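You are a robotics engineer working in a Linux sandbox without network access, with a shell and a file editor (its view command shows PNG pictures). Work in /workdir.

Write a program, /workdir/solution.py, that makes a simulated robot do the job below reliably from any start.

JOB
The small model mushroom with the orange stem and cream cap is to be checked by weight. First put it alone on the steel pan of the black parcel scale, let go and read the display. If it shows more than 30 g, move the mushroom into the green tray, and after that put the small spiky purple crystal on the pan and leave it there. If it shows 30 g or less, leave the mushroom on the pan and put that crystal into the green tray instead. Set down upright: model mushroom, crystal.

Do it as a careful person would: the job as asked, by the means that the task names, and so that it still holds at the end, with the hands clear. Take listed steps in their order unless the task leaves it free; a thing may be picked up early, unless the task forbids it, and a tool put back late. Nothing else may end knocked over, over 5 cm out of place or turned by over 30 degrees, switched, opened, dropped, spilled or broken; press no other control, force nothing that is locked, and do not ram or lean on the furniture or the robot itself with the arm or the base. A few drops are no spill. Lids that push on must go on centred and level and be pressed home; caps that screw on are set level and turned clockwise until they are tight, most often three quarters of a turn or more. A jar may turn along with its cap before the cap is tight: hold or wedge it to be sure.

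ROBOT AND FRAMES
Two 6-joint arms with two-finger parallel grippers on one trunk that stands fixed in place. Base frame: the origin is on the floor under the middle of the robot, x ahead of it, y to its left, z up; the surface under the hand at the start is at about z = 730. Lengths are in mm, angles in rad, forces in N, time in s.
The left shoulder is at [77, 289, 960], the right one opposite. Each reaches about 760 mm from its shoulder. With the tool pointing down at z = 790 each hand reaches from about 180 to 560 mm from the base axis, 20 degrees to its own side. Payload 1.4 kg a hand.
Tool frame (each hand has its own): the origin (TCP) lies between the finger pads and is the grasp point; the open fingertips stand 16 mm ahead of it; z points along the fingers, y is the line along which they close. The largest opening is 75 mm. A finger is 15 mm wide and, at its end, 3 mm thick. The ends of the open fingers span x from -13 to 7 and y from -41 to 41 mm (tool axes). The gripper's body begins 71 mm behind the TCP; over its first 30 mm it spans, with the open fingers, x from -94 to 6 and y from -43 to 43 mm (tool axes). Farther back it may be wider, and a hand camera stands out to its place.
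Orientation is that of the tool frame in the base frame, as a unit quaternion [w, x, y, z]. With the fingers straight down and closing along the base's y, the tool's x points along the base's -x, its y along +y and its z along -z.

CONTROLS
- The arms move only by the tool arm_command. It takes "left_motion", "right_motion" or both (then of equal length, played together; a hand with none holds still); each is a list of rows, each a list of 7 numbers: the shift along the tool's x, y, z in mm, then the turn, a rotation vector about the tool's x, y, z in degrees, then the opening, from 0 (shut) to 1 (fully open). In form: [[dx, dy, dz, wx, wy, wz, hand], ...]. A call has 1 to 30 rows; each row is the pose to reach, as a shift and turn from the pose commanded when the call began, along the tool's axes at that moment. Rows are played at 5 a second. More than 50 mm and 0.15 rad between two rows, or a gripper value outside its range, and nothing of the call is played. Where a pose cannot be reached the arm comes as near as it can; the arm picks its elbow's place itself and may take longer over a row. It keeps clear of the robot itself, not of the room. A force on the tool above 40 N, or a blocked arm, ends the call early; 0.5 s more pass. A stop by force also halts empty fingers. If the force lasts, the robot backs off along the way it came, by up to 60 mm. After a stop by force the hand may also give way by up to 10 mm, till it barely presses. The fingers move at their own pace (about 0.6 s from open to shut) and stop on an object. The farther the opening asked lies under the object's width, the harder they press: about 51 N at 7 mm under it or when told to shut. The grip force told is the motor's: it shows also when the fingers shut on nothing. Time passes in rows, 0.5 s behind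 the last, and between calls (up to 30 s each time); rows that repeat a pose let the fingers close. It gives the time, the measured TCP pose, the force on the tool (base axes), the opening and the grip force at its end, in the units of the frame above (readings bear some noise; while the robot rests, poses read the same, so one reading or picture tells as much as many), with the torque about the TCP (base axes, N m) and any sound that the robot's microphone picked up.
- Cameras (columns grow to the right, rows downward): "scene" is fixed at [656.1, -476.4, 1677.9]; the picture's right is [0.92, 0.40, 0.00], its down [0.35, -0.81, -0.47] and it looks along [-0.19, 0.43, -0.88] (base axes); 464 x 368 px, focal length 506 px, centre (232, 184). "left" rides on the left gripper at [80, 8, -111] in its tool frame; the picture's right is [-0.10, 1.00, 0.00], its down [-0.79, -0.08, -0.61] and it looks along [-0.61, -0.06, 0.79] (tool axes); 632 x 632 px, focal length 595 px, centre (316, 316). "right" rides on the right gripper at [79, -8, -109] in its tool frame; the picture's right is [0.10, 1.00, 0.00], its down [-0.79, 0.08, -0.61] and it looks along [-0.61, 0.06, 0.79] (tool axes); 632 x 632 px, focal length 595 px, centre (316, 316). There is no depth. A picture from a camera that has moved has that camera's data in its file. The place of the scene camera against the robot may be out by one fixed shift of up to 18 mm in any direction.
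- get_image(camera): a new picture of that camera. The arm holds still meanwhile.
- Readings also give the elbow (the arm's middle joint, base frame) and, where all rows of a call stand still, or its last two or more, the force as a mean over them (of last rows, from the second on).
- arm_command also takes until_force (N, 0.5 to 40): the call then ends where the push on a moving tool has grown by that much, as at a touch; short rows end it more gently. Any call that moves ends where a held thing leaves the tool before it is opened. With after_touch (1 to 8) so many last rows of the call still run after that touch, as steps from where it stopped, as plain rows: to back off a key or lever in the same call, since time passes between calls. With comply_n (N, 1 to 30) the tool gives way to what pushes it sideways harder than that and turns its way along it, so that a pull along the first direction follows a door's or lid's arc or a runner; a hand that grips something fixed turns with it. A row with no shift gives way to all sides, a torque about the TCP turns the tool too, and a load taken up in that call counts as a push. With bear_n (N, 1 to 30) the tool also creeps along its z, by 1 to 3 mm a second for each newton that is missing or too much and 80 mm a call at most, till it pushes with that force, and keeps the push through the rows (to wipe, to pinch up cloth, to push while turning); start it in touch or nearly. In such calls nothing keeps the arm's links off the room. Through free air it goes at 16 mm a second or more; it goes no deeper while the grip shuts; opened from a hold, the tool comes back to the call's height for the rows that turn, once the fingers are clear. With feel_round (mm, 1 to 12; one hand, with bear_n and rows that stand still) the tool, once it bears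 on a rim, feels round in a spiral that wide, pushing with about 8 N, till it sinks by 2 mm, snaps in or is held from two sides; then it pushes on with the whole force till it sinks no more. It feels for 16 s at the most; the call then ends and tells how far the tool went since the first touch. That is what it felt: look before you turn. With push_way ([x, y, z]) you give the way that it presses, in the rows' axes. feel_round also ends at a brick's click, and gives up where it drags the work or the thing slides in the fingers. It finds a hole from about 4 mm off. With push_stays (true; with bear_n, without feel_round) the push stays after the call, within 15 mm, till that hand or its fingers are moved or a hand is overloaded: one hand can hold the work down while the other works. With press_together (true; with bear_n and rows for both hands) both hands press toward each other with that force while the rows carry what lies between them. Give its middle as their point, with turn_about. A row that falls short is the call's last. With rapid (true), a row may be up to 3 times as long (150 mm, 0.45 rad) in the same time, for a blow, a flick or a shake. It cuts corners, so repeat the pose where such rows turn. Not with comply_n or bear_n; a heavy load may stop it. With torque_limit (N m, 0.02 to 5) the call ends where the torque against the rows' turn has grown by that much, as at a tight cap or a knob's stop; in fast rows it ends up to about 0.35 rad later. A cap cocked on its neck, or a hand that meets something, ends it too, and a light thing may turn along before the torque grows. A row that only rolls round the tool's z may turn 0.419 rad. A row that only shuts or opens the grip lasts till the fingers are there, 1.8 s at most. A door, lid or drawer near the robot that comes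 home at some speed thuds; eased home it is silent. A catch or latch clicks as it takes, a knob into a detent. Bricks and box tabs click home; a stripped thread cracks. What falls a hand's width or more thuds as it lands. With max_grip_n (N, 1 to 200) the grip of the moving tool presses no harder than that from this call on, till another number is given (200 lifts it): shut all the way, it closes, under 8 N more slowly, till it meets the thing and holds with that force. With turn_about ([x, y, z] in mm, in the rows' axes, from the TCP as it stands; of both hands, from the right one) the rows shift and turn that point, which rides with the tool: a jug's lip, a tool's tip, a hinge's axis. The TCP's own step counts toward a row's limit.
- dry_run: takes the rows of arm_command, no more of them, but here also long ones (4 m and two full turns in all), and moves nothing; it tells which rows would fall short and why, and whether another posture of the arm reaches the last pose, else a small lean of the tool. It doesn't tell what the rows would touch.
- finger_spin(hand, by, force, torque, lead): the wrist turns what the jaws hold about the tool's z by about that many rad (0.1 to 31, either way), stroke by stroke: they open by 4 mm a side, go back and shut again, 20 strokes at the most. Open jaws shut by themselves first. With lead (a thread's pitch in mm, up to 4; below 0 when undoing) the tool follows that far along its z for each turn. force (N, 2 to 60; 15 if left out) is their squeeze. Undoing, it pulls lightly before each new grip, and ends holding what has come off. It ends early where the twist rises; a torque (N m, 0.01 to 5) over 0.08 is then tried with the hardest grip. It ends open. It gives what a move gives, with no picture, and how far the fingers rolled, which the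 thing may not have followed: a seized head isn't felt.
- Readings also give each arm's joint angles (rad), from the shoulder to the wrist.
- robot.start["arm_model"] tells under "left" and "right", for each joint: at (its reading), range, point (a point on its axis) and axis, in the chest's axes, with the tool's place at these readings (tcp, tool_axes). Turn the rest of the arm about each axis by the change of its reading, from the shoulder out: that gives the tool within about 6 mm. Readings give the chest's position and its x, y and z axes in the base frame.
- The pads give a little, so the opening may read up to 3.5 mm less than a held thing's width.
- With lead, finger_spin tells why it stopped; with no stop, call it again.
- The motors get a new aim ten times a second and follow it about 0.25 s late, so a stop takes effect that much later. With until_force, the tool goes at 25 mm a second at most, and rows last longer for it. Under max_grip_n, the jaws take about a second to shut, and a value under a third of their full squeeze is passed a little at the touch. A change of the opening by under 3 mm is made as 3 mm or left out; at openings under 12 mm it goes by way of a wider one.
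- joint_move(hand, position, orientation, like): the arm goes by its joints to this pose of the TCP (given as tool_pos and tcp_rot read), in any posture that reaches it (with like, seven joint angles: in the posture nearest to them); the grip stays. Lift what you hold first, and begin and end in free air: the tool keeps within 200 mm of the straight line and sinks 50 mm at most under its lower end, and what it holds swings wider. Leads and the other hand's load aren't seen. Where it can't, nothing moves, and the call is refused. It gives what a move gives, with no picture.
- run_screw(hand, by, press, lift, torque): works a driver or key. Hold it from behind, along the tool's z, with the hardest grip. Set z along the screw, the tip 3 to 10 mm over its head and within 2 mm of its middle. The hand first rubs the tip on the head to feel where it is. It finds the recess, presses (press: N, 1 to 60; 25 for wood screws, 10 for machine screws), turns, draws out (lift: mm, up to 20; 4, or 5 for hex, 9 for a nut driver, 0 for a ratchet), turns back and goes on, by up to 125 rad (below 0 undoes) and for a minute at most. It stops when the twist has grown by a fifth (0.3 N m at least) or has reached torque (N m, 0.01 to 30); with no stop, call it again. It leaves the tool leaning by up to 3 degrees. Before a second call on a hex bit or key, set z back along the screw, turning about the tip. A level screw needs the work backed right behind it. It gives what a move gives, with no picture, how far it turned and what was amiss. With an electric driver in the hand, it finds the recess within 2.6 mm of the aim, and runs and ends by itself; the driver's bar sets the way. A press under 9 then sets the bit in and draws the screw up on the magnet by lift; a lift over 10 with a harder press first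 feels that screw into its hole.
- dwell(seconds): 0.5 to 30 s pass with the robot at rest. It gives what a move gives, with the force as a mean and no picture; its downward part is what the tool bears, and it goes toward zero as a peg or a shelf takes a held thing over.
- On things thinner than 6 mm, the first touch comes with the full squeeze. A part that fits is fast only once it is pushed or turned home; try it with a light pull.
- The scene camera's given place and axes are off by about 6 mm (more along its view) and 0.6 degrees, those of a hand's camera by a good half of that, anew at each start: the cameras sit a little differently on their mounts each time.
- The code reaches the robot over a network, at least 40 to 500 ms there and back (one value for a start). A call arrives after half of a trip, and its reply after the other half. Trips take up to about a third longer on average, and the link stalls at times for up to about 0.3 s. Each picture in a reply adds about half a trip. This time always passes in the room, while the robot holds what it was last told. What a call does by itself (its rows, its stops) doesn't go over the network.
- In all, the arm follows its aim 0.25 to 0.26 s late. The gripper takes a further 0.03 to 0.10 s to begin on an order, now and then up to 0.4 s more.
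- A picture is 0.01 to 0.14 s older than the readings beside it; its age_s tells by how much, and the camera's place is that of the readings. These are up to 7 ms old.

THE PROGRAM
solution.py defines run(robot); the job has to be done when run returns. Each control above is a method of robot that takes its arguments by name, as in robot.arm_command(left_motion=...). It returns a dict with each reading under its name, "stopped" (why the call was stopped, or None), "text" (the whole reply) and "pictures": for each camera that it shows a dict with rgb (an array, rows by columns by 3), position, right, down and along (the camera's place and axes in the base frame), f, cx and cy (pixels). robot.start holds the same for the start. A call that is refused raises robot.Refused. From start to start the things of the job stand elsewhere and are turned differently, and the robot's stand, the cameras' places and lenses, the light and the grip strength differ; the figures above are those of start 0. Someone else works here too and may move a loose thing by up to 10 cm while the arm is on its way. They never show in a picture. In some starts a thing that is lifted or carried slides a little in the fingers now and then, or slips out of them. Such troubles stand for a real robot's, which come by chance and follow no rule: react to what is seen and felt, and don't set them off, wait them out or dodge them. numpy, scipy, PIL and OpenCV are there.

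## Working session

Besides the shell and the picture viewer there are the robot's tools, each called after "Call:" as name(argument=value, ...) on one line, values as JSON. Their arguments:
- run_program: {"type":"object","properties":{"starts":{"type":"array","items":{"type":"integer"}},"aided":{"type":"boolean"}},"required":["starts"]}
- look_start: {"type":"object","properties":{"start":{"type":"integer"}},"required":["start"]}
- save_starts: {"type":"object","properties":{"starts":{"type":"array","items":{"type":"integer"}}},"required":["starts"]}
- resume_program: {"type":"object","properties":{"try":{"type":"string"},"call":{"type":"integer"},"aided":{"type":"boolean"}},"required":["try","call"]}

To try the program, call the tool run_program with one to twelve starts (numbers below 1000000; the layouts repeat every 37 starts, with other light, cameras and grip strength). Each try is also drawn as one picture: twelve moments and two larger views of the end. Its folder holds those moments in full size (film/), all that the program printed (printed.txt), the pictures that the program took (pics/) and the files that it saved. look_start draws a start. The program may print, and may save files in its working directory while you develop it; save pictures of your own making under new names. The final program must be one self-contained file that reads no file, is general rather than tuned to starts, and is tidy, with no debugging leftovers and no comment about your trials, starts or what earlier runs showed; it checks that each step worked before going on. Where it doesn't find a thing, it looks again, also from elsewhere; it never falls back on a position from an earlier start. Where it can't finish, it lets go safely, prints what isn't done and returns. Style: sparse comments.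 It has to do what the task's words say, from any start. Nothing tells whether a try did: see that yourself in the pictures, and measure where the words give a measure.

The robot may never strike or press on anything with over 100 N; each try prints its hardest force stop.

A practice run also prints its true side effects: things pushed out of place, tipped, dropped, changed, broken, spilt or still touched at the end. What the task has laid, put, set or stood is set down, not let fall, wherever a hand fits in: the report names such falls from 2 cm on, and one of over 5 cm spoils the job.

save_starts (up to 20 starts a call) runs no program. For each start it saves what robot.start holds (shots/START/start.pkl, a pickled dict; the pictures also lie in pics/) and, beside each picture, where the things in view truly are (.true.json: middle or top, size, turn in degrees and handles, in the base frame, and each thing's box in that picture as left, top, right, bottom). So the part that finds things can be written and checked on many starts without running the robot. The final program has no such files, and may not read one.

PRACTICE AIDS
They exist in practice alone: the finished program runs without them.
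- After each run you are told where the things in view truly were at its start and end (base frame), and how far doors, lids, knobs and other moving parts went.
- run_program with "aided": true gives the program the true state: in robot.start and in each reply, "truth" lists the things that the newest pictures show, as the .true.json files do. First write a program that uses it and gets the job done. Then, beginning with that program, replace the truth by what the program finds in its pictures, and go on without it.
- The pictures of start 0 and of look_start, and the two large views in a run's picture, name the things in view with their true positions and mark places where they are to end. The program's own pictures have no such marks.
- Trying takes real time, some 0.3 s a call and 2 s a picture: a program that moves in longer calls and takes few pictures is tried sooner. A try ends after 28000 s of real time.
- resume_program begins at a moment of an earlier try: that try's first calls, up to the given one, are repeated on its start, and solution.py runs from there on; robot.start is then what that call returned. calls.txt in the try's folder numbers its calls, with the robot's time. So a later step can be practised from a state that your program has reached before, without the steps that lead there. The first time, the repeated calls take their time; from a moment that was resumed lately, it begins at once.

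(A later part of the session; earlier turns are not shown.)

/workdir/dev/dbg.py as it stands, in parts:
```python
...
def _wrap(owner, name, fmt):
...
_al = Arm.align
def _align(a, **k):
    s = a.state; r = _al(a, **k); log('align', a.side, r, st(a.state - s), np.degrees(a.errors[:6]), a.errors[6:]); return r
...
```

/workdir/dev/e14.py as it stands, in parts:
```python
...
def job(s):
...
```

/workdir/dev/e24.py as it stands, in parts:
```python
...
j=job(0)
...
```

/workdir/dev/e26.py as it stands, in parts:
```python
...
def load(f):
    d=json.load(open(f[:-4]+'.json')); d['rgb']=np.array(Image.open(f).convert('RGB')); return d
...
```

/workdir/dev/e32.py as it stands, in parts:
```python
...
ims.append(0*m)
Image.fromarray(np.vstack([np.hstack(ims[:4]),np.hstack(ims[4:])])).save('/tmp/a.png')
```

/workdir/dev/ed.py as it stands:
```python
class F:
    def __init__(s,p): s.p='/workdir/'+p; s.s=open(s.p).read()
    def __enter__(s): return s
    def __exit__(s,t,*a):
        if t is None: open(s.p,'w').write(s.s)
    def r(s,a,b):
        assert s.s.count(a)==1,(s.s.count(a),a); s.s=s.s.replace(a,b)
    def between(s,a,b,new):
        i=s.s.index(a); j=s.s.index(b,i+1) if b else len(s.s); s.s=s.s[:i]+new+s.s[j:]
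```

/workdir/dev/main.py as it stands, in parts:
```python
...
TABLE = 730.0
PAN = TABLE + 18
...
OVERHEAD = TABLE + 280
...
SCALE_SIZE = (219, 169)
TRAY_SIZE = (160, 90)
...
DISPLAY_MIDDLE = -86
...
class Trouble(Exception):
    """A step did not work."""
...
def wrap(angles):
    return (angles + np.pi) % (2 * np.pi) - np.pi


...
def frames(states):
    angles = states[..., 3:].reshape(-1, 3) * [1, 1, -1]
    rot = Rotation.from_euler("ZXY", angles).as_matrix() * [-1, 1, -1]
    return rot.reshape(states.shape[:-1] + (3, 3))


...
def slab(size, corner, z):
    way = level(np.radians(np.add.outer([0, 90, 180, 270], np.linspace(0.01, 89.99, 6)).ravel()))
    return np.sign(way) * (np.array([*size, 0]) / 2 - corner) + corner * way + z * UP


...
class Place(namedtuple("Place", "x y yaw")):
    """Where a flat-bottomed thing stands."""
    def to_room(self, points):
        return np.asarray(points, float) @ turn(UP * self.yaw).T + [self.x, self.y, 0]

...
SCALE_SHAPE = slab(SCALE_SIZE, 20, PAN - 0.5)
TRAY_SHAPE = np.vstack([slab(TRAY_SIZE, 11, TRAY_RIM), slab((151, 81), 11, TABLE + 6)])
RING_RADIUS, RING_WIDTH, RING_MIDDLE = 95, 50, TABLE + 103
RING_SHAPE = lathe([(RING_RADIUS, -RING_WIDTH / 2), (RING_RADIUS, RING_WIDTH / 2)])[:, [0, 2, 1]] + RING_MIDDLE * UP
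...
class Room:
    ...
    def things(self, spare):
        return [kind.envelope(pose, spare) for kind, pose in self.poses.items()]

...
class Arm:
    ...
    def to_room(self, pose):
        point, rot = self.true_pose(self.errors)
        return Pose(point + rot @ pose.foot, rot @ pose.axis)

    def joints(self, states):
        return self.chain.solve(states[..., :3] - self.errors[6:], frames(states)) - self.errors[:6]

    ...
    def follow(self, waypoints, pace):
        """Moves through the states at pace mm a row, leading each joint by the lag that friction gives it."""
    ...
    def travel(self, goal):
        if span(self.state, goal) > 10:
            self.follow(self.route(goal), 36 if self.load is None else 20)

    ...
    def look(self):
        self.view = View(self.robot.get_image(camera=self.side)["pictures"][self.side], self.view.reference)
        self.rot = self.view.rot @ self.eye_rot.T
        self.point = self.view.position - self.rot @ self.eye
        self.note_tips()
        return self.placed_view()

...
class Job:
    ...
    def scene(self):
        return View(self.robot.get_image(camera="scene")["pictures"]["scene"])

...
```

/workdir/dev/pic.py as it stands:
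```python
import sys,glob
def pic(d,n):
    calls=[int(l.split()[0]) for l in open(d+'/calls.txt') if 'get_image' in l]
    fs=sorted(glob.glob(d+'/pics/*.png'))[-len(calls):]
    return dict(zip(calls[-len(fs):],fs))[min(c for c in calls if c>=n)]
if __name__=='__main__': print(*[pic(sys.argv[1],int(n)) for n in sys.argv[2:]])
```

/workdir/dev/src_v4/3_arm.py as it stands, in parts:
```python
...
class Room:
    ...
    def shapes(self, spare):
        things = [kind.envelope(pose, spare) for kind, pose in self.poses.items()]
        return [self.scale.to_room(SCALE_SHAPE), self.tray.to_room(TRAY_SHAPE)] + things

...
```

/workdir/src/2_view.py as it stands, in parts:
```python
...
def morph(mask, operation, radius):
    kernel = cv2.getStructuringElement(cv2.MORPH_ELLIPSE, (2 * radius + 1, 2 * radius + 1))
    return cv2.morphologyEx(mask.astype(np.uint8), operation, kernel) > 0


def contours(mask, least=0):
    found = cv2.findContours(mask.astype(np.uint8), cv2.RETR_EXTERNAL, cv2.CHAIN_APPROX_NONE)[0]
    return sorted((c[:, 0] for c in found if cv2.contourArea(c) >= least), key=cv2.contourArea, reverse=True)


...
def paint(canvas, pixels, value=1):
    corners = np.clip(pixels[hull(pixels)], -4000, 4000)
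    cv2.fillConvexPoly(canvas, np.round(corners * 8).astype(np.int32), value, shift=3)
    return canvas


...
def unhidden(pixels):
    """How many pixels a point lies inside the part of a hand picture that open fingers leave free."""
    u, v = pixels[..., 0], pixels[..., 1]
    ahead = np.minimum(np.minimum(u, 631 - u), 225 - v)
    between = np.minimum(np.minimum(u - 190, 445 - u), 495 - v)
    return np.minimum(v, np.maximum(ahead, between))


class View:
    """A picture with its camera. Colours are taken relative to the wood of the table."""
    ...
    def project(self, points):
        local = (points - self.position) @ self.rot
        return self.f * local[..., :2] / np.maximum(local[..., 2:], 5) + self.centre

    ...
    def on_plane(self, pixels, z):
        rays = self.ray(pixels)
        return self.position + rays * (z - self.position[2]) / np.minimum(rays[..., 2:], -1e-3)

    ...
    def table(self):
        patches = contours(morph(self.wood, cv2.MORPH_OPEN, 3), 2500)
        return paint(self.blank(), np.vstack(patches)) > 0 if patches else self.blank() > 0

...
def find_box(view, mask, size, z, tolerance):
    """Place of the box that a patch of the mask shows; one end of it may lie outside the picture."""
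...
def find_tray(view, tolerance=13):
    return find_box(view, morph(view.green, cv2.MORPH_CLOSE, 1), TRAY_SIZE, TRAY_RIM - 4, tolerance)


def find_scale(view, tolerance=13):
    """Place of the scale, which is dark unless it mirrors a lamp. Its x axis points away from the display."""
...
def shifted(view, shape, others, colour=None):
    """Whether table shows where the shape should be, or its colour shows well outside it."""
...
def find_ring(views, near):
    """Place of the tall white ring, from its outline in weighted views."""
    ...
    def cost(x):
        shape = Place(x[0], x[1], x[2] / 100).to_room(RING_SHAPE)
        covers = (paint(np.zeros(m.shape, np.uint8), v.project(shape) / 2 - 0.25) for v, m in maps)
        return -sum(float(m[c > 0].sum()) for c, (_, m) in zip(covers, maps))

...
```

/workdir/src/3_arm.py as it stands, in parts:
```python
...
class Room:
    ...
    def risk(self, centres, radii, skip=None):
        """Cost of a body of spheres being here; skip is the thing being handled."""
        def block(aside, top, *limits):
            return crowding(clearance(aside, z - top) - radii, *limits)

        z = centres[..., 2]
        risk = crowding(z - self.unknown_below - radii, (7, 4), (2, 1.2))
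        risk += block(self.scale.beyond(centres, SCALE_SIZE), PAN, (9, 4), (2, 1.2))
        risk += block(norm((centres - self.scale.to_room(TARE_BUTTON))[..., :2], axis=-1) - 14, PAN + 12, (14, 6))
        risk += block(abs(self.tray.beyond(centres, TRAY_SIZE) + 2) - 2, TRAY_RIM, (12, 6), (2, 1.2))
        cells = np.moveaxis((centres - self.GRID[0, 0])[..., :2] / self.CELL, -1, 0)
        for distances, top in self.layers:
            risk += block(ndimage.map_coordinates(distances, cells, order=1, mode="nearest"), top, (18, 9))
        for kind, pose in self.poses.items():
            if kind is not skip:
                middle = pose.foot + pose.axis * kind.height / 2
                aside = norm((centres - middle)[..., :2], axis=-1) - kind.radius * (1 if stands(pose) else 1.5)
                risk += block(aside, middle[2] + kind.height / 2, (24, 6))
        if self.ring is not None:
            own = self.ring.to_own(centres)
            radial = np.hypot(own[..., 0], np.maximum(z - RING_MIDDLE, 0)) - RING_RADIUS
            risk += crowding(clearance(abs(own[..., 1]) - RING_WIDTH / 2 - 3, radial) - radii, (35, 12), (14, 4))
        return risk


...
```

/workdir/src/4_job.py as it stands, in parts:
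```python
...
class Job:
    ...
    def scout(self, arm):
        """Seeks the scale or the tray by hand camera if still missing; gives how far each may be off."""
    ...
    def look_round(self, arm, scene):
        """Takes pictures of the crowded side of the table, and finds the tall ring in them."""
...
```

```bash
cd /workdir && python3 - <<'E'
import sys; sys.path.insert(0,'dev')
from ed import F
with F('dev/dbg.py') as f:
    f.r("lambda r, j, a: (a.side, np.array(j.room.tray),","lambda r, j, a, p: (a.side, p, np.array(j.room.scale), np.array(j.room.tray),")
    f.r("def _align(a, **k):","def _align(a, *k):"); f.r("_al(a, **k)","_al(a, *k)")
    f.r("room.shapes(0)","room.things(0) + [room.scale.to_room(SCALE_SHAPE), room.tray.to_room(TRAY_SHAPE)]")
E
cat > dev/e33.py <<'E'
from e26 import *
def one(d):
    F=sorted(glob.glob(d+'/pics/*_scene.png'))
    if len(F)<2: return None
    v=View(load(F[1])); return d,find_scale(v),find_tray(v)
R=[r for r in Pool(8).map(one,sorted(glob.glob('runs/0[12]*'))) if r]
print(len(R)); 
for d,s,t in R:
    if s is None or t is None or abs(wrap(s.yaw))>0.05: print(d,s,t)
E
python3 dev/e33.py; cat dev/e24.py; python3 dev/e24.py runs/028_start84; grep -n -E "find_ring|cheapest|route|follow|STOP|SOUND|measure|grip" runs/028_start84/log.txt | sed -n 12,50p | cut -c1-230
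```

```text
71
runs/025_start54 None Place(x=694.8601684570312, y=25.331581115722656, yaw=np.float64(1.8712106848728407))
import sys,re; sys.path.insert(0,'dev')
from e14 import *
nums=lambda t:np.array([float(x) for x in re.findall(r'-?\d+\.\d*',t)])
j=job(0)
for d in sys.argv[1:]:
    last={}; via=[]; G=[]
    for l in open(d+'/log.txt'):
        if ' survey ' in l: x=nums(l.split('survey')[1]); j.room.ring=Place(x[0],x[1]-455,np.radians(38)); ok=True
        if ' route [' in l: x=nums(l.split('route')[1]); via=[x[:6]/D,x[6:12]/D]
        if ' find_ring' in l: fr=l.split('find_ring')[1].strip()
        if ' follow ' in l and ' to ' in l:
            side=l.split()[3]; s=nums(l.split(' to ')[1])[:6]/D
            if side=='r' and side in last and int(l.split()[1][1:])>6:
                W=[last[side]]+via+[s]
                G.append((min(gap(j,j.arms[1],t,MUSHROOM) for a,b in zip(W,W[1:]) for t in np.linspace(a,b,10)),l.split()[1]))
            last[side]=s; via=[]
    print(d[5:],fr,sorted(G)[:4])
028_start84 [-1.3 -1.7 -0.8] [((10, 27), '#36'), ((10, 27), '#38'), ((12, 27), '#39'), ((12, 27), '#40')]
13: 17.9 #14 follow l to [ 235.5  239.4 1035.3  -25.8    0.    17.2] err [-0.7  1.2  0.6  0.   0.1  0.1] lead [-0.5 -2.5  2.3] w 75.0
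15: 17.9 #15 route [ 283.4  229.1 1024.9  -28.3    2.5   16.7] [ 312.6  205.3 1009.1  -27.1    1.2   12.6] cost [0. 0. 0.]
16: 20.6 #16 follow l to [341.7 181.5 993.3 -25.8   0.    8.6] err [-0.5 -1.   0.4  0.1  0.   0.1] lead [ 0.5 -1.7 -1.1] w 75.0
19: 20.6 #17 route [318.3 287.8 998.2  -3.2  -0.2  12.4] [ 295.2  392.7 1004.1   19.9   -0.1   16.2] cost [0. 0. 0.]
20: 24.0 #18 follow l to [ 272.1  497.7 1010.    43.     0.    20.1] err [-1.9  1.6 -0.4  0.1  0.2 -0.2] lead [3.1 1.4 0. ] w 75.0
21: 24.0 #18 route [ 276.7 -429.7 1016.8  -29.6   -0.1   18.6] [ 262.  -257.4  999.     6.3    0.    20.4] cost [0.  0.  0.2]
22: 26.9 #19 follow r to [ 290.  -150.  1010.   -14.3    0.    25.8] err [-0.5 -1.1 -1.   0.3 -0.2 -0.4] lead [1.4 1.7 0.6] w 75.0
23: 26.9 #20 route [ 343.9 -229.7 1026.7    8.4   -0.2   22. ] [ 284.5 -126.9 1037.2   37.8   -0.1   25. ] cost [0.2 0.  0.1]
24: 30.2 #21 follow r to [ 358.3 -180.8 1062.9   57.2    0.    25.8] err [ 0.2 -0.9 -3.2 -0.4  0.1 -0.2] lead [1.  1.2 2.3] w 75.0
26: 30.2 #22 route [ 325.6 -127.3 1058.9   47.8   -1.9   25.5] [ 275.1  -95.5 1047.9   35.4   -1.    21.3] cost [0.1 0.  0.4]
27: 33.0 #23 follow r to [ 224.7  -63.8 1037.    22.9    0.    17.2] err [ 0.4 -0.  -1.4  0.2  0.  -0.2] lead [0.8 1.6 2.4] w 75.0
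30: 33.0 #24 route [ 206.1  -92.1 1019.    18.3    0.    18. ] [ 282.  -154.   992.3  -22.8    0.    19.6] cost [0.3 0.2 2.7]
31: 35.8 #25 follow r to [ 290.  -150.  1020.   -28.6    0.    17.2] err [-2.2  1.  -0.3  0.4 -0.1 -0. ] lead [3.2 0.6 1.2] w 75.0
32: 35.8 #26 route [ 298.5 -160.2 1007.7  -30.     0.    18.1] [ 280.8 -466.1  998.3   19.2    0.    18.9] cost [2.6 0.3 6.7]
33: 38.9 #27 follow r to [ 280.  -480.  1020.    25.8    0.    17.2] err [ 0.4 -3.1 -1.8 -0.1  0.2 -0.2] lead [-0.9  0.8  1.1] w 75.0
34: 38.9 #28 find_ring [-1.3 -1.7 -0.8]
37: 38.9 #28 route [ 294.5 -463.   919.5    5.1    0.2   16.6] [ 253.7 -503.4  976.3  -21.4    0.    18.9] cost [6.5 0.1 0. ]
38: 42.4 #29 follow r to [ 272.1 -497.7 1010.   -43.     0.    20.1] err [-0.6  1.  -2.2 -0.  -0.  -0.1] lead [ 1.  -1.1  2.9] w 75.0
43: 42.4 #30 cheapest_move 12.5 ('right', array([ 561.4, -274.1,  762.9,  -85.3,    0. ,   30. ]), array([430.9, 100.1, 780.9,  47.2,   0. ,  30. ]))
44: 42.4 #30 route [ 330.  -231.9  931.5  -32.    -0.    11.2] [ 431.3 -165.9  871.2  -54.1   -0.    27.2] cost [0.1 0.4 3.3]
45: 47.1 #31 follow r to [ 557.4 -224.8  818.9  -85.3    0.    30. ] err [-0.1 -0.7 -0.3  0.1 -0.3 -0. ] lead [ 0.1 -1.3 -2.2] w 75.0
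46: 47.1 #32 measure mushroom (array([ 554.6, -273.8,  735.4]), array([0., 0.])) exp [ 562. -281.  730.] true None
47: 48.4 #33 follow r to [ 550.  -217.6  824.3  -85.3    0.    30. ] err [-3.  -0.  -8.5 -0.2 -0.9 -0. ] lead [ 3.3  3.3 10. ] w 75.0
48: 49.1 #34 follow r to [ 550.  -217.6  824.3  -85.3    0.    30. ] err [-0.8  0.3 -2.2 -0.1 -0.3  0. ] lead [ 3.1  1.3 10.9] w 75.0
49: 49.1 #35 measure mushroom (array([ 555.9, -272.2,  735.1]), array([0., 0.])) exp [ 554.6 -273.8  735.4] true None
50: 51.0 #36 follow r to [ 555.3 -265.3  774.1  -85.3    0.    30. ] err [ 4.3  3.4  7.4 -0.1  1.   0.1] lead [-5.5 -4.6 -9.4] w 75.0
51: 51.0 #37 measure mushroom (array([ 559.1, -273.7,  733. ]), array([0., 0.])) exp [ 555.9 -272.2  735.1] true None
52: 52.2 #38 follow r to [ 558.6 -266.8  765.9  -85.3    0.    30. ] err [ 1.3 -2.1  0.3  0.2  0.1 -0. ] lead [-2.2 -1.2 -6.4] w 75.0
53: 53.0 #39 follow r to [ 558.6 -266.8  765.9  -85.3    0.    30. ] err [-4.5 -0.6 -4.2  0.3 -1.1  0.1] lead [-3.1  1.7 -5.3] w 75.0
54: 53.8 #40 follow r to [ 558.6 -266.8  765.9  -85.3    0.    30. ] err [-1.9  0.5 -1.7 -0.4 -0.4  0. ] lead [ 6.8  2.4 10.5] w 75.0
55: 54.6 #41 follow r to [ 558.6 -266.8  765.9  -85.3    0.    30. ] err [ 1.9 -1.2  0.7 -0.5  0.7 -0. ] lead [3.7 1.4 9. ] w 75.0
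56: 54.6 #42 measure mushroom (array([ 559.8, -273.1,  733. ]), array([0., 0.])) exp [ 559.1 -273.7  733. ] true None
58: 57.8 #45 grip 0 48.6 [ 562.3 -267.5  768.7]
59: 59.0 #46 follow r to [ 562.3 -267.5  794.7  -85.4    1.3   29.9] err [-4.8 -1.3 -9.3 -0.  -1.   0.1] lead [ 6.2  1.3 13.2] w 48.6
60: 59.0 #47 check_hold grip in tool [-7.  -0.6 -4.2] axis [ 0.4 -0.6] foot [ 556.7 -272.1  747.8] true None
62: 59.0 #47 route [ 448.3 -113.7  831.3  -42.     0.6   27.6] [338.5  29.2 813.   -2.4   0.7  29.1] cost [2.1 1.2 0.2]
63: 67.6 #49 follow r to [429.1  99.1 811.8  47.2   0.9  30.7] err [-5.  -2.5 -2.8 -0.2 -0.  -0.6] lead [5.  1.9 0.1] w 48.6
64: 67.6 #50 check_hold grip in tool [-4.6 -0.6 -5.8] axis [-2.8 -3.2] foot [427.8  99.3 771.7] true None
65: 68.8 #51 follow r to [430.5 100.7 811.8  47.1   0.7  25.8] err [-1.1  0.1 -0.9  0.3  0.  -0.1] lead [ 4.   0.8 -0.4] w 48.6
```

```bash
cd /workdir && cat dev/e14.py | head -30; ls runs/028_start84/pics/*scene.png | xargs -n1 basename | tr '\n' ' '; cat > dev/e34.py <<'E'
from e26 import *
F=sorted(glob.glob('runs/028_start84/pics/*scene.png'))
ims=[]
for f in F:
    v=View(load(f)); u,w=v.project(np.array([420,-340,850.])).astype(int)
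    im=cv2.getRectSubPix(v.rgb,(170,170),(float(u),float(w))); im=cv2.resize(im,(340,340)); cv2.putText(im,f[-13:-10],(5,20),0,0.7,(255,0,0),2)
    for k in range(0,340,68): im[k,::3]=(255,0,0); im[::3,k]=(255,0,0)
    ims.append(im)
while len(ims)%5: ims.append(0*ims[0])
Image.fromarray(np.vstack([np.hstack(ims[i:i+5]) for i in range(0,10,5)])).save('/tmp/a.png')
E
python3 dev/e34.py; ls runs/025_start54/pics/*scene.png | head -3
```

```text
from e6 import *
def job(s):
    class R: start=pickle.load(open(f'shots/{s}/start.pkl','rb'))
    j=Job(R); T={}
    for c in ('scene','left','right'):
        for t in json.load(open(f'shots/{s}/pics/000_{c}.true.json'))['things']: T.setdefault(t['name'],t)
    r=j.room; r.scale=Place(*T['parcel scale']['centre'][:2],0.); r.tray=Place(*T['finished parts tray']['centre'][:2],np.radians(T['finished parts tray']['yaw']))
    r.ring=Place(r.scale.x,r.scale.y-455,np.radians(38)); r.unknown_below=TABLE
    for k in (MUSHROOM,CRYSTAL): r.poses[k]=Pose(np.r_[T['model '+k.name]['centre'][:2],TABLE],UP)
    r.map_clutter([View(R.start['pictures']['scene'])]); return j
def gap(j,a,st,k):
    S={}; j.room.risk=lambda c,r,skip=None:S.update(c=c,r=r) or 0
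    a.cost(st,k,k.opening); del j.room.risk
    own=j.room.ring.to_own(S['c']); g=np.hypot(np.maximum(np.hypot(own[:,0],own[:,2]-RING_MIDDLE)-95,0),np.maximum(abs(own[:,1])-25,0))-S['r']; return int(g.min()),int(g.argmin())
D=[1,1,1,57.3,57.3,57.3]
if __name__=='__main__':
  for s in range(27):
    j=job(s); sp=j.room.spots('pan')
    c,m=cheapest_move(j.arms,MUSHROOM,[j.room.poses[MUSHROOM]]+[Pose(p,UP) for p,_ in sp],[np.inf]+[c for _,c in sp])
    print(s,round(c,1),m.arm.side,np.int32(m.pick*D),gap(j,m.arm,m.pick,MUSHROOM),gap(j,m.arm,stand_off(MUSHROOM,m.pick),MUSHROOM))
000_scene.png 006_scene.png 036_scene.png 051_scene.png 062_scene.png 085_scene.png 086_scene.png 098_scene.png 108_scene.png 122_scene.png 133_scene.png 144_scene.png 160_scene.png 161_scene.png runs/025_start54/pics/092_scene.png
runs/025_start54/pics/093_scene.png
```

View /tmp/a.png

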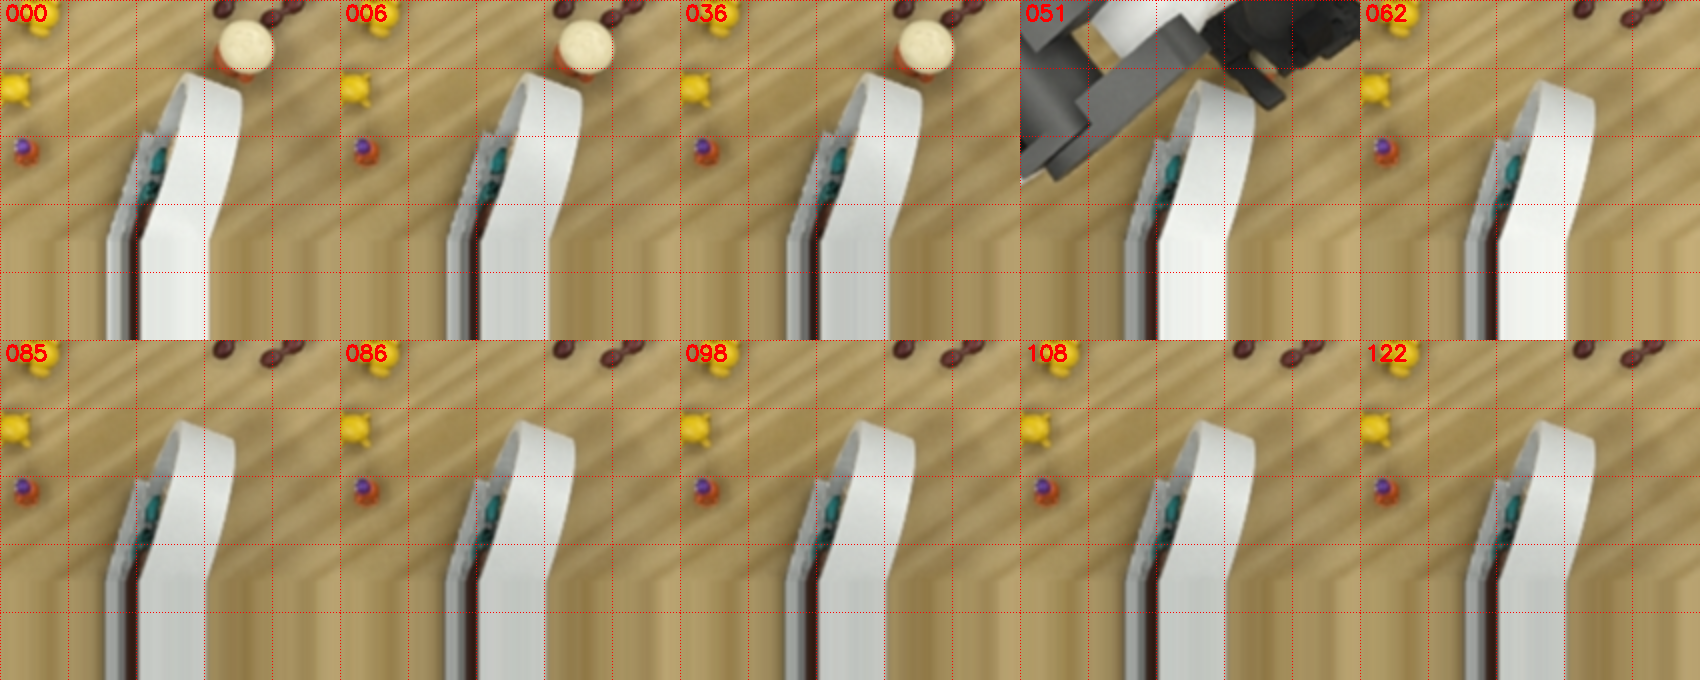

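```bash
cd /workdir && cat dev/e6.py | head -8; python3 dev/e14.py > /tmp/o1; sed -i 's/- radii, (35, 12), (14, 4))/- radii, (35, 12), (22, 4))/' src/3_arm.py; python3 dev/build.py; python3 dev/e14.py > /tmp/o2; paste /tmp/o1 /tmp/o2 | tr -s ' '
```

```text
# collect 6-dof observations of the hand error against truth
import sys,pickle,glob,json,time,os; sys.path.insert(0,'dev')
from main import *
import main
np.set_printoptions(precision=1,suppress=True,linewidth=170)
def load(f):
    pic=json.load(open(f[:-4]+'.json')); pic['rgb']=cv2.imread(f)[...,::-1]; return pic
def border(view,mask):
0 6.8 right [ 558 -270 762 -59 0 35] (30, 9) (81, 22)	0 6.8 right [ 558 -270 762 -59 0 35] (30, 9) (81, 22)
1 6.7 right [ 548 -191 763 -63 0 25] (39, 9) (86, 9)	1 6.7 right [ 548 -191 763 -63 0 25] (39, 9) (86, 9)
2 6.4 right [ 521 -195 762 -37 0 30] (34, 9) (80, 9)	2 6.4 right [ 521 -195 762 -37 0 30] (34, 9) (80, 9)
3 7.6 right [ 530 -223 761 -66 0 40] (29, 9) (101, 22)	3 7.6 right [ 530 -223 761 -66 0 40] (29, 9) (101, 22)
4 8.5 right [ 501 -227 762 -53 0 35] (21, 27) (70, 22)	4 8.7 right [ 502 -228 761 -53 0 40] (24, 27) (79, 22)
5 7.4 right [ 561 -230 761 -67 0 40] (30, 9) (89, 22)	5 7.4 right [ 561 -230 761 -67 0 40] (30, 9) (89, 22)
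6 6.6 right [ 561 -155 762 -34 0 35] (33, 27) (71, 22)	6 6.6 right [ 561 -155 762 -34 0 35] (33, 27) (71, 22)
7 6.7 right [ 508 -211 762 -52 0 30] (32, 27) (76, 22)	7 6.7 right [ 508 -211 762 -52 0 30] (32, 27) (76, 22)
8 6.5 right [ 409 -223 762 -38 0 35] (37, 9) (96, 9)	8 6.5 right [ 409 -223 762 -38 0 35] (37, 9) (96, 9)
9 8.6 right [ 587 -223 761 -54 0 40] (25, 9) (89, 22)	9 8.6 right [ 587 -223 761 -54 0 40] (25, 9) (89, 22)
10 11.9 right [ 536 -305 769 63 0 -5] (22, 19) (22, 14)	10 12.0 right [ 536 -305 769 63 0 -5] (22, 19) (22, 14)
11 6.5 right [ 514 -158 763 -33 0 25] (31, 27) (49, 27)	11 6.5 right [ 514 -158 763 -33 0 25] (31, 27) (49, 27)
12 7.7 right [ 451 -232 761 -65 0 40] (29, 9) (107, 22)	12 7.7 right [ 451 -232 761 -65 0 40] (29, 9) (107, 22)
13 6.0 right [ 520 -163 763 16 0 25] (71, 0) (50, 26)	13 6.0 right [ 520 -163 763 16 0 25] (71, 0) (50, 26)
14 6.0 right [ 514 -162 763 16 0 25] (56, 26) (56, 26)	14 6.0 right [ 514 -162 763 16 0 25] (56, 26) (56, 26)
15 6.5 right [ 459 -271 762 -46 0 30] (33, 9) (84, 9)	15 6.5 right [ 459 -271 762 -46 0 30] (33, 9) (84, 9)
16 6.0 right [ 470 -171 763 17 0 25] (47, 26) (44, 26)	16 6.0 right [ 470 -171 763 17 0 25] (47, 26) (44, 26)
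17 6.1 right [ 552 -245 763 -19 0 25] (36, 26) (48, 27)	17 6.1 right [ 552 -245 763 -19 0 25] (36, 26) (48, 27)
18 7.2 right [ 528 -265 761 -46 0 40] (28, 9) (92, 22)	18 7.2 right [ 528 -265 761 -46 0 40] (28, 9) (92, 22)
19 7.1 right [ 497 -274 762 -72 0 35] (31, 10) (99, 9)	19 7.1 right [ 497 -274 762 -72 0 35] (31, 10) (99, 9)
20 7.3 right [ 602 -131 762 -33 0 35] (74, 26) (90, 27)	20 7.3 right [ 602 -131 762 -33 0 35] (74, 26) (90, 27)
21 6.3 left [533 -75 762 -25 0 35] (105, 27) (144, 27)	21 6.3 left [533 -75 762 -25 0 35] (105, 27) (144, 27)
22 9.2 right [ 543 -179 761 -61 0 40] (22, 9) (87, 22)	22 9.3 right [ 543 -179 761 -61 0 40] (22, 9) (87, 22)
23 6.2 right [ 527 -156 763 -20 0 25] (37, 26) (43, 27)	23 6.2 right [ 527 -156 763 -20 0 25] (37, 26) (43, 27)
24 6.1 right [ 516 -193 763 -12 0 25] (41, 26) (46, 27)	24 6.1 right [ 516 -193 763 -12 0 25] (41, 26) (46, 27)
25 6.6 right [ 459 -221 762 -52 0 30] (36, 9) (88, 9)	25 6.6 right [ 459 -221 762 -52 0 30] (36, 9) (88, 9)
26 20.9 right [ 651 -227 761 -55 0 50] (16, 27) (45, 22)	26 23.3 right [ 651 -227 761 -55 0 50] (16, 27) (45, 22)
```

```bash
cd /workdir && cat > /tmp/t.py <<'E'
import sys; sys.path.insert(0,'dev')
from e14 import *
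j=job(0); a=j.arms[1]; j.room.unknown_below=TABLE+210; j.room.ring=None
for st in [(290,-150,-0.5),(310,-150,-0.5),(320,-160,-0.45),(290,-150,-0.4),(280,-480,0.45),(300,-480,0.45),(300,-470,0.4),(310,-470,0.35),(360, -120, -0.9), (340, -330, 0), (380, -560, 0.7),(380,-540,0.5),(380,-140,-0.7)]:
    s=np.array([st[0],st[1],OVERHEAD+10,st[2],0,0.3]); q=a.joints(s); print(st,round(float(a.cost(s)),1),np.minimum(q-a.chain.low,a.chain.high-q).round(2).tolist())
a=j.arms[0]
for (x, tilt), y in product(((300, 0.1), (480, 0.3), (400, 0.15)), (100, 220, -20)):
    s=np.array([x,y,OVERHEAD,0,0,tilt]); q=a.joints(s); 
    R=frames(s); eye=s[:3]+R@a.eye; rays=np.array([[0,(v-316)/595,1] for v in (0,225,495)])@(R@a.eye_rot).T
    print(s[:2],round(float(a.cost(s)),1),np.minimum(q-a.chain.low,a.chain.high-q).round(2).tolist(),(eye+rays*(750-eye[2])/rays[:,2:])[:,0])
E
python3 /tmp/t.py; python3 - <<'E'
import json,glob,numpy as np
A=[];B=[]
for s in range(27):
    T={t['name']:t for t in json.load(open(f'/workdir/shots/{s}/pics/000_scene.true.json'))['things']}
    A.append(T['parcel scale']['centre']);B.append(T['finished parts tray']['centre'])
print(np.min(A,0),np.max(A,0),np.min(B,0),np.max(B,0))
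E
```

```text
(290, -150, -0.5) 0.5 [2.42, 1.51, 1.38, 0.18, 1.27, 0.98]
(310, -150, -0.5) 0.3 [2.46, 1.57, 1.44, 0.19, 1.27, 1.02]
(320, -160, -0.45) 0.2 [2.51, 1.57, 1.44, 0.22, 1.29, 1.12]
(290, -150, -0.4) 0.2 [2.42, 1.5, 1.37, 0.21, 1.28, 1.08]
(280, -480, 0.45) 1.1 [1.87, 1.55, 1.42, 0.16, 1.26, 0.92]
(300, -480, 0.45) 0.7 [1.92, 1.6, 1.48, 0.17, 1.27, 0.96]
(300, -470, 0.4) 0.2 [1.95, 1.57, 1.45, 0.2, 1.28, 1.04]
(310, -470, 0.35) 0.2 [1.97, 1.6, 1.47, 0.22, 1.29, 1.11]
(360, -120, -0.9) 20.0 [2.46, 1.75, 1.25, 0.02, 1.24, 0.6]
(340, -330, 0) 0.0 [2.47, 1.47, 1.34, 0.35, 1.5, 1.95]
(380, -560, 0.7) 58.6 [1.88, 1.45, 0.8, -0.1, 1.24, 0.67]
(380, -540, 0.5) 18.0 [1.92, 1.56, 0.98, 0.03, 1.26, 0.92]
(380, -140, -0.7) 5.6 [2.54, 1.75, 1.25, 0.11, 1.26, 0.89]
[300. 100.] 2.2 [2.38, 1.76, 1.41, 0.14, 1.48, 1.42] [309.2 459.9 839.8]
[300. 220.] 0.2 [2.73, 1.54, 1.37, 0.18, 1.51, 1.77] [309.2 459.9 839.8]
[300. -20.] 38.1 [2.14, 1.44, 0.85, -0.05, 1.46, 1.19] [309.2 459.9 839.8]
[480. 100.] 26.6 [2.57, 1.23, 0.48, 0.01, 1.41, 1.63] [ 544.2  726.7 1397.4]
[480. 220.] 0.0 [2.77, 1.52, 0.97, 0.23, 1.48, 1.88] [ 544.2  726.7 1397.4]
[480. -20.] 1067.5 [2.36, 0.6, -0.67, -0.55, 1.35, 1.42] [ 544.2  726.7 1397.4]
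[400. 100.] 12.9 [2.51, 1.51, 0.94, 0.06, 1.46, 1.56] [ 422.4  579.  1005.6]
[400. 220.] 0.5 [2.8, 1.72, 1.25, 0.17, 1.5, 1.84] [ 422.4  579.  1005.6]
[400. -20.] 717.8 [2.29, 0.77, -0.4, -0.57, 1.44, 1.34] [ 422.4  579.  1005.6]
[400.  40. 739.] [500. 140. 739.] [577. -22. 740.] [716. 225. 740.]
```

```bash
cd /workdir && python3 - <<'E'
import sys; sys.path.insert(0,'dev')
from ed import F
with F('src/2_view.py') as f:
    f.r("size, z, tolerance):","size, z):")
    f.r("abs(missing).max() < tolerance and np.sum(patch ^ drawn) < tolerance / 80 * patch.sum()","abs(missing).max() < 13 and np.sum(patch ^ drawn) < 0.16 * patch.sum()")
    f.r("def find_tray(view, tolerance=13)","def find_tray(view)"); f.r("TRAY_RIM - 4, tolerance)","TRAY_RIM - 4)")
    f.r("def find_scale(view, tolerance=13)","def find_scale(view)"); f.r("PAN, tolerance)","PAN)")
    f.between("def find_ring(","    def cost(x):",'''def find_outline(views, shape, near, least):
    """Place where the shape covers most of each view's mask and least of its table; the views are weighted."""
    maps, seeds = [], []
    for view, mask, weight in views:
        mask = morph(mask, cv2.MORPH_OPEN, 3)
        wood = view.wood.astype(np.uint8)
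        for outline in contours(mask, 150)[:3]:
            paint(wood, outline, 0)
            seeds.append(view.on_plane(outline.mean(axis=0), np.percentile(shape[:, 2], 60))[:2])
        votes = cv2.resize(np.float32(mask) - wood, None, fx=0.5, fy=0.5, interpolation=cv2.INTER_AREA)
        maps.append((view, votes * weight * (2 * norm(view.position - near) / view.f) ** 2))

''')
    f.r('''        shape = Place(x[0], x[1], x[2] / 100).to_room(RING_SHAPE)
        covers = (paint(np.zeros(m.shape, np.uint8), v.project(shape) / 2''','''        placed = Place(x[0], x[1], x[2] / 100).to_room(shape)
        covers = (paint(np.zeros(m.shape, np.uint8), v.project(placed) / 2''')
    f.r("best.fun < -600","best.fun < -least")
    f.r('''    def lit(self''','''    def margin(self):
        return unhidden(np.moveaxis(np.indices(self.light.shape)[::-1], 0, -1))

    def lit(self''')
    f.between("def find_scale(","def shifted(",'''def find_scale(view):
    """Place of the scale, which is dark unless it mirrors a lamp."""
    grey = view.grey & morph(view.table(), cv2.MORPH_ERODE, 2)
    for mask in (grey & view.dark, grey & ~view.wood, grey):
        mask = morph(ndimage.binary_fill_holes(morph(mask, cv2.MORPH_CLOSE, 1)), cv2.MORPH_OPEN, 5)
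        place = find_box(view, mask, SCALE_SIZE, PAN)
        if place is not None:
            return facing([view], place)
    return None


def facing(views, scale):
    """The scale's place with x pointing away from the display, taken to face the robot unless seen otherwise."""
    window = slab((16, 50), 7, PAN) + [DISPLAY_MIDDLE, 0, 0]
    both = sorted((scale, scale._replace(yaw=scale.yaw - np.pi)), key=lambda place: -np.cos(place.yaw))
    return max(both, key=lambda place: any(view.lit(place.to_room(window)) for view in views))


''')
    f.r('''        self.white = self.grey''','''        self.dark = self.grey & (light < -0.5)
        self.white = self.grey''')
with F('src/4_job.py') as f:
    f.between("    def scout(self","    def candidates",'''    def scout(self, arm):
        """Finds roughly, by hand camera, the scale or the tray that the scene camera does not show."""
        room, views = self.room, []
        for x, y, heading in (400, 220, 0), (400, 170, -0.6), (250, 170, -0.5), (250, 170, -0.1):
            arm.follow([np.array([x, y, OVERHEAD, heading, 0, 0.25])], 36)
            views.append(arm.look())
        near = np.array([550, 100, TABLE])
        dark = [(view, view.dark & view.table() & (view.margin() > 0), 1) for view in views]
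        green = [(view, view.green, 1) for view in views]
        scale = room.scale or find_outline(dark, SCALE_SHAPE, near, np.prod(SCALE_SIZE))
        room.tray = room.tray or find_outline(green, TRAY_SHAPE, near, np.prod(TRAY_SIZE))
        if scale is None or room.tray is None:
            raise Trouble("the scale and the tray were not both found")
        room.scale = room.scale or facing(views, scale)

''')
    f.between("    def look_round(self","    def prepare",'''    def look_round(self, arm, scene):
        """Takes pictures of the crowded side of the table, and finds the tall white ring in them."""
        views = [(scene, scene.white & morph(scene.table(), cv2.MORPH_DILATE, 10), 1)]
        near = np.array([self.room.scale.x, arm.chain.base[1], TABLE])
        stations = [(290, -150, -0.45, 0.3), (285, -475, 0.4, 0.3),
                    (340, -130, -0.7, 0.45), (260, -330, 0, 0.3), (310, -540, 0.6, 0.5)]
        for x, y, heading, tilt in stations:
            arm.travel(np.array([x, y, OVERHEAD + 10, heading, 0, tilt]))
            view = arm.look()
            self.overviews.append(view)
            views.append((view, view.white & (view.margin() > -120), 0.5))
            if len(self.overviews) > 1:
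                self.room.ring = find_outline(views, RING_SHAPE, near, 600)
                if self.room.ring is not None:
                    return

''')
    f.r('''        plays = self.scout(left)
''','''        plays = (0 if self.room.scale else 25, 3 if self.room.tray else 25)
        if not (self.room.scale and self.room.tray):
            self.scout(left)
''')
with F('dev/dbg.py') as f:
    f.r("_wrap(G, 'find_ring', lambda r, *a: (r and","_wrap(G, 'find_outline', lambda r, *a: (r, r and")
open('dev/blind.py','w').write('''
_sv = Job.survey
def _survey(s):
    global find_scale, find_tray
    k = int(abs(s.robot.start['left_tool_pos'][0]) * 10) % 3
    if k in (0, 2): find_scale = lambda v: None
    if k in (1, 2): find_tray = lambda v: None
    if s.room.scale is None: print('blind', k)
    return _sv(s)
Job.survey = _survey
''')
E
sed -i 's/find_ring/find_outline/g' dev/e24.py
cat > /tmp/t.py <<'E'
import sys; sys.path.insert(0,'dev')
from e14 import *
j=job(0); a=j.arms[1]; j.room.unknown_below=TABLE+210; j.room.ring=None
print(np.percentile(RING_SHAPE[:,2],60)-RING_MIDDLE)
for st in [(290, -150, -0.45, 0.3), (285, -475, 0.4, 0.3),(340, -130, -0.7, 0.45), (260, -330, 0, 0.3), (310, -540, 0.6, 0.5)]:
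    s=np.array([st[0],st[1],OVERHEAD+10,st[2],0,st[3]]); q=a.joints(s); print(st,round(float(a.cost(s)),1),np.minimum(q-a.chain.low,a.chain.high-q).round(2).tolist())
a=j.arms[0]
for x,y,h in (400, 220, 0), (400, 170, -0.6), (250, 170, -0.5), (250, 170, -0.1):
    s=np.array([x,y,OVERHEAD,h,0,.25]); q=a.joints(s); 
    print(s[:2],round(float(a.cost(s)),1),np.minimum(q-a.chain.low,a.chain.high-q).round(2).tolist())
E
python3 dev/build.py dbg blind; python3 /tmp/t.py; python3 dev/e30.py | tail -2
```

```text
32.79065697805322
(290, -150, -0.45, 0.3) 0.2 [2.42, 1.5, 1.37, 0.19, 1.28, 1.03]
(285, -475, 0.4, 0.3) 0.4 [1.9, 1.54, 1.42, 0.19, 1.27, 1.0]
(340, -130, -0.7, 0.45) 2.1 [2.38, 1.69, 1.45, 0.15, 1.1, 0.74]
(260, -330, 0, 0.3) 0.0 [2.43, 1.18, 1.11, 0.28, 1.49, 1.91]
(310, -540, 0.6, 0.5) 11.2 [1.7, 1.79, 1.33, 0.07, 1.04, 0.59]
[400. 220.] 0.0 [2.79, 1.78, 1.38, 0.3, 1.48, 1.84]
[400. 170.] 0.0 [2.65, 1.76, 1.31, 0.28, 1.48, 1.83]
[250. 170.] 0.0 [2.42, 1.32, 1.17, 0.31, 1.51, 1.96]
[250. 170.] 0.0 [2.42, 1.33, 1.18, 0.28, 1.42, 1.57]
180 [-90.0]
[1.9 2.1 0. ] [1.8 1.7 0.4] [7.  6.3 0.9]
```

```bash
cd /workdir && python3 - <<'E'
import sys; sys.path.insert(0,'dev')
from ed import F
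with F('src/4_job.py') as f:
    f.r("(310, -540, 0.6, 0.5)","(300, -520, 0.5, 0.5)")
    f.r('''        print("Done.")
    except Trouble as trouble:
        for step in (job.let_go, job.park):
            with suppress(Trouble):
''','''        print("Done.")
    except Exception as trouble:
        for step in (job.let_go, job.park):
            with suppress(Exception):
''')
E
python3 dev/build.py dbg blind
```

```text
(no output)
```

Call:
run_program(starts=[111,113,116,118])

```text
start 111: the program ran to its end; ended at 190 s after 148 calls; force stops 0; side effects: none; picture: runs/036_start111/film.png
truly, at the start (base frame, mm): model mushroom middle [561.0, -276.0, 761.0], turned -101.0 degrees; parcel scale pan top [468.0, 40.0, 748.0], turned -90.0 degrees; finished parts tray middle [679.0, 85.0, 740.0], turned 4.0 degrees; model crystal middle [602.0, -152.0, 751.0], turned 125.0 degrees; parcel scale tare button middle [364.0, -15.0, 749.0], slid to -0.0 (shut 0.0, open 2.0); parcel scale middle [450.0, 40.0, 739.0], turned -90.0 degrees; ring diorama middle [450.0, -415.0, 829.0], turned -142.0 degrees; model cat middle [369.0, -318.0, 750.0], turned -126.0 degrees; model turtle middle [386.0, -258.0, 738.0], turned -121.0 degrees; model penguin middle [385.0, -200.0, 747.0], turned -144.0 degrees; model frog middle [450.0, -210.0, 745.0], turned -142.0 degrees
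truly, at the end (base frame, mm): model mushroom middle [669.0, 81.0, 765.0], turned -4.0 degrees; parcel scale pan top [468.0, 40.0, 748.0], turned -90.0 degrees; finished parts tray middle [679.0, 85.0, 740.0], turned 4.0 degrees; model crystal middle [474.0, 43.0, 769.0], turned 151.0 degrees; ring diorama middle [450.0, -415.0, 829.0], turned -142.0 degrees; model cat middle [369.0, -318.0, 750.0], turned -126.0 degrees; model turtle middle [386.0, -258.0, 738.0], turned -121.0 degrees; model penguin middle [385.0, -200.0, 747.0], turned -144.0 degrees; model frog middle [450.0, -210.0, 745.0], turned -142.0 degrees
truly, parts that move: parcel scale tare button slides from 0 (shut) to 2 (open) mm: -0 at the start, -0 to -0 on the way, -0 at the end; first jointed lizard sixth link turns from -30 (shut) to 30 (open) degrees: -14 at the start, -14 to -14 on the way, -14 at the end; first jointed lizard fifth link turns from -30 (shut) to 30 (open) degrees: -22 at the start, -22 to -22 on the way, -22 at the end; first jointed lizard fourth link turns from -30 (shut) to 30 (open) degrees: -16 at the start, -16 to -16 on the way, -16 at the end; first jointed lizard third link turns from -30 (shut) to 30 (open) degrees: 8 at the start, 8 to 8 on the way, 8 at the end; second jointed lizard sixth link turns from -30 (shut) to 30 (open) degrees: -14 at the start, -14 to -14 on the way, -14 at the end; first jointed lizard second link turns from -30 (shut) to 30 (open) degrees: 18 at the start, 18 to 18 on the way, 18 at the end; second jointed lizard fifth link turns from -30 (shut) to 30 (open) degrees: -22 at the start, -22 to -22 on the way, -22 at the end
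blind 1
The display shows 55 g.
Done.

start 113: the program ran to its end; ended at 27 s after 22 calls; force stops 0; side effects: none; picture: runs/036_start113/film.png
truly, at the start (base frame, mm): model mushroom middle [527.0, -200.0, 761.0], turned 128.0 degrees; parcel scale pan top [468.0, 90.0, 748.0], turned -90.0 degrees; finished parts tray middle [666.0, 160.0, 740.0], turned 46.0 degrees; model crystal middle [501.0, -38.0, 751.0], turned -23.0 degrees; parcel scale middle [450.0, 90.0, 739.0], turned -90.0 degrees; parcel scale tare button middle [364.0, 35.0, 749.0], slid to -0.0 (shut 0.0, open 2.0); ring diorama middle [450.0, -365.0, 829.0], turned -142.0 degrees; model cat middle [369.0, -268.0, 750.0], turned -126.0 degrees; model turtle middle [386.0, -208.0, 738.0], turned -121.0 degrees; model penguin middle [385.0, -150.0, 747.0], turned -144.0 degrees; model frog middle [450.0, -160.0, 745.0], turned -142.0 degrees
truly, at the end (base frame, mm): model mushroom middle [527.0, -200.0, 761.0], turned 128.0 degrees; parcel scale pan top [468.0, 90.0, 748.0], turned -90.0 degrees; finished parts tray middle [666.0, 160.0, 740.0], turned 46.0 degrees; model crystal middle [501.0, -38.0, 751.0], turned -23.0 degrees; ring diorama middle [450.0, -365.0, 829.0], turned -142.0 degrees; parcel scale tare button middle [364.0, 35.0, 749.0], slid to -0.0 (shut 0.0, open 2.0); model cat middle [369.0, -268.0, 750.0], turned -126.0 degrees; parcel scale middle [450.0, 90.0, 739.0], turned -90.0 degrees; model turtle middle [386.0, -208.0, 738.0], turned -121.0 degrees; model penguin middle [385.0, -150.0, 747.0], turned -144.0 degrees; model frog middle [450.0, -160.0, 745.0], turned -142.0 degrees
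truly, parts that move: parcel scale tare button slides from 0 (shut) to 2 (open) mm: -0 at the start, -0 to -0 on the way, -0 at the end
blind 2
Stopped because unsupported operand type(s) for *: 'NoneType' and 'int'. Not done: weighing the mushroom; putting the mushroom and the crystal where the weight says.

start 116: the program ran to its end; ended at 183 s after 154 calls; force stops 0; side effects: none; picture: runs/036_start116/film.png
truly, at the start (base frame, mm): model mushroom middle [563.0, -235.0, 761.0], turned -171.0 degrees; parcel scale pan top [468.0, 90.0, 748.0], turned -90.0 degrees; finished parts tray middle [655.0, 105.0, 740.0], turned 112.0 degrees; model crystal middle [416.0, -32.0, 751.0], turned 120.0 degrees; parcel scale middle [450.0, 90.0, 739.0], turned -90.0 degrees; parcel scale tare button middle [364.0, 35.0, 749.0], slid to -0.0 (shut 0.0, open 2.0); ring diorama middle [450.0, -365.0, 829.0], turned -142.0 degrees; model cat middle [369.0, -268.0, 750.0], turned -126.0 degrees; model penguin middle [385.0, -150.0, 747.0], turned -144.0 degrees; model turtle middle [386.0, -208.0, 738.0], turned -121.0 degrees; model frog middle [450.0, -160.0, 745.0], turned -142.0 degrees
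truly, at the end (base frame, mm): model mushroom middle [664.0, 102.0, 765.0], turned -52.0 degrees; parcel scale pan top [468.0, 90.0, 748.0], turned -90.0 degrees; finished parts tray middle [655.0, 105.0, 740.0], turned 112.0 degrees; model crystal middle [472.0, 93.0, 769.0], turned 146.0 degrees; ring diorama middle [450.0, -365.0, 829.0], turned -142.0 degrees; model cat middle [369.0, -268.0, 750.0], turned -126.0 degrees; model turtle middle [386.0, -208.0, 738.0], turned -121.0 degrees
truly, parts that move: parcel scale tare button slides from 0 (shut) to 2 (open) mm: -0 at the start, -0 to -0 on the way, -0 at the end; first jointed lizard sixth link turns from -30 (shut) to 30 (open) degrees: -14 at the start, -14 to -14 on the way, -14 at the end; first jointed lizard fifth link turns from -30 (shut) to 30 (open) degrees: -22 at the start, -22 to -22 on the way, -22 at the end; first jointed lizard fourth link turns from -30 (shut) to 30 (open) degrees: -16 at the start, -16 to -16 on the way, -16 at the end; first jointed lizard third link turns from -30 (shut) to 30 (open) degrees: 8 at the start, 8 to 8 on the way, 8 at the end; second jointed lizard sixth link turns from -30 (shut) to 30 (open) degrees: -14 at the start, -14 to -14 on the way, -14 at the end; first jointed lizard second link turns from -30 (shut) to 30 (open) degrees: 18 at the start, 18 to 18 on the way, 18 at the end; second jointed lizard fifth link turns from -30 (shut) to 30 (open) degrees: -22 at the start, -22 to -22 on the way, -22 at the end
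blind 1
The display shows 55 g.
Done.

start 118: the program ran to its end; ended at 31 s after 22 calls; force stops 0; side effects: none; picture: runs/036_start118/film.png
truly, at the start (base frame, mm): model mushroom middle [513.0, -217.0, 761.0], turned -165.0 degrees; parcel scale pan top [418.0, 90.0, 748.0], turned -90.0 degrees; finished parts tray middle [651.0, 166.0, 740.0], turned -61.0 degrees; model crystal middle [361.0, -68.0, 751.0], turned 142.0 degrees; ring diorama middle [400.0, -365.0, 829.0], turned -142.0 degrees; parcel scale tare button middle [314.0, 35.0, 749.0], slid to -0.0 (shut 0.0, open 2.0); parcel scale middle [400.0, 90.0, 739.0], turned -90.0 degrees; model cat middle [319.0, -268.0, 750.0], turned -126.0 degrees; model turtle middle [336.0, -208.0, 738.0], turned -121.0 degrees; model penguin middle [335.0, -150.0, 747.0], turned -144.0 degrees; model frog middle [400.0, -160.0, 745.0], turned -142.0 degrees; first jointed lizard sixth link middle [560.0, -248.0, 735.0], turned to -14.0 degrees (shut -30.0, open 30.0); second jointed lizard sixth link middle [595.0, -280.0, 735.0], turned to -14.0 degrees (shut -30.0, open 30.0); ring diorama middle [720.0, -380.0, 829.0], turned -145.0 degrees; first jointed lizard fifth link middle [587.0, -236.0, 736.0], turned to -22.0 degrees (shut -30.0, open 30.0)
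truly, at the end (base frame, mm): model mushroom middle [513.0, -217.0, 761.0], turned -165.0 degrees; parcel scale pan top [418.0, 90.0, 748.0], turned -90.0 degrees; finished parts tray middle [651.0, 166.0, 740.0], turned -61.0 degrees; model crystal middle [361.0, -68.0, 751.0], turned 142.0 degrees; ring diorama middle [400.0, -365.0, 829.0], turned -142.0 degrees; parcel scale tare button middle [314.0, 35.0, 749.0], slid to -0.0 (shut 0.0, open 2.0); model cat middle [319.0, -268.0, 750.0], turned -126.0 degrees; parcel scale middle [400.0, 90.0, 739.0], turned -90.0 degrees; model turtle middle [336.0, -208.0, 738.0], turned -121.0 degrees; model penguin middle [335.0, -150.0, 747.0], turned -144.0 degrees; model frog middle [400.0, -160.0, 745.0], turned -142.0 degrees; first jointed lizard sixth link middle [560.0, -248.0, 735.0], turned to -14.0 degrees (shut -30.0, open 30.0)
truly, parts that move: parcel scale tare button slides from 0 (shut) to 2 (open) mm: -0 at the start, -0 to -0 on the way, -0 at the end; first jointed lizard sixth link turns from -30 (shut) to 30 (open) degrees: -14 at the start, -14 to -14 on the way, -14 at the end; second jointed lizard sixth link turns from -30 (shut) to 30 (open) degrees: -14 at the start, -14 to -14 on the way, -14 at the end; first jointed lizard fifth link turns from -30 (shut) to 30 (open) degrees: -22 at the start, -22 to -22 on the way, -22 at the end
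blind 0
Stopped because unsupported operand type(s) for *: 'NoneType' and 'int'. Not done: weighing the mushroom; putting the mushroom and the crystal where the weight says.
```

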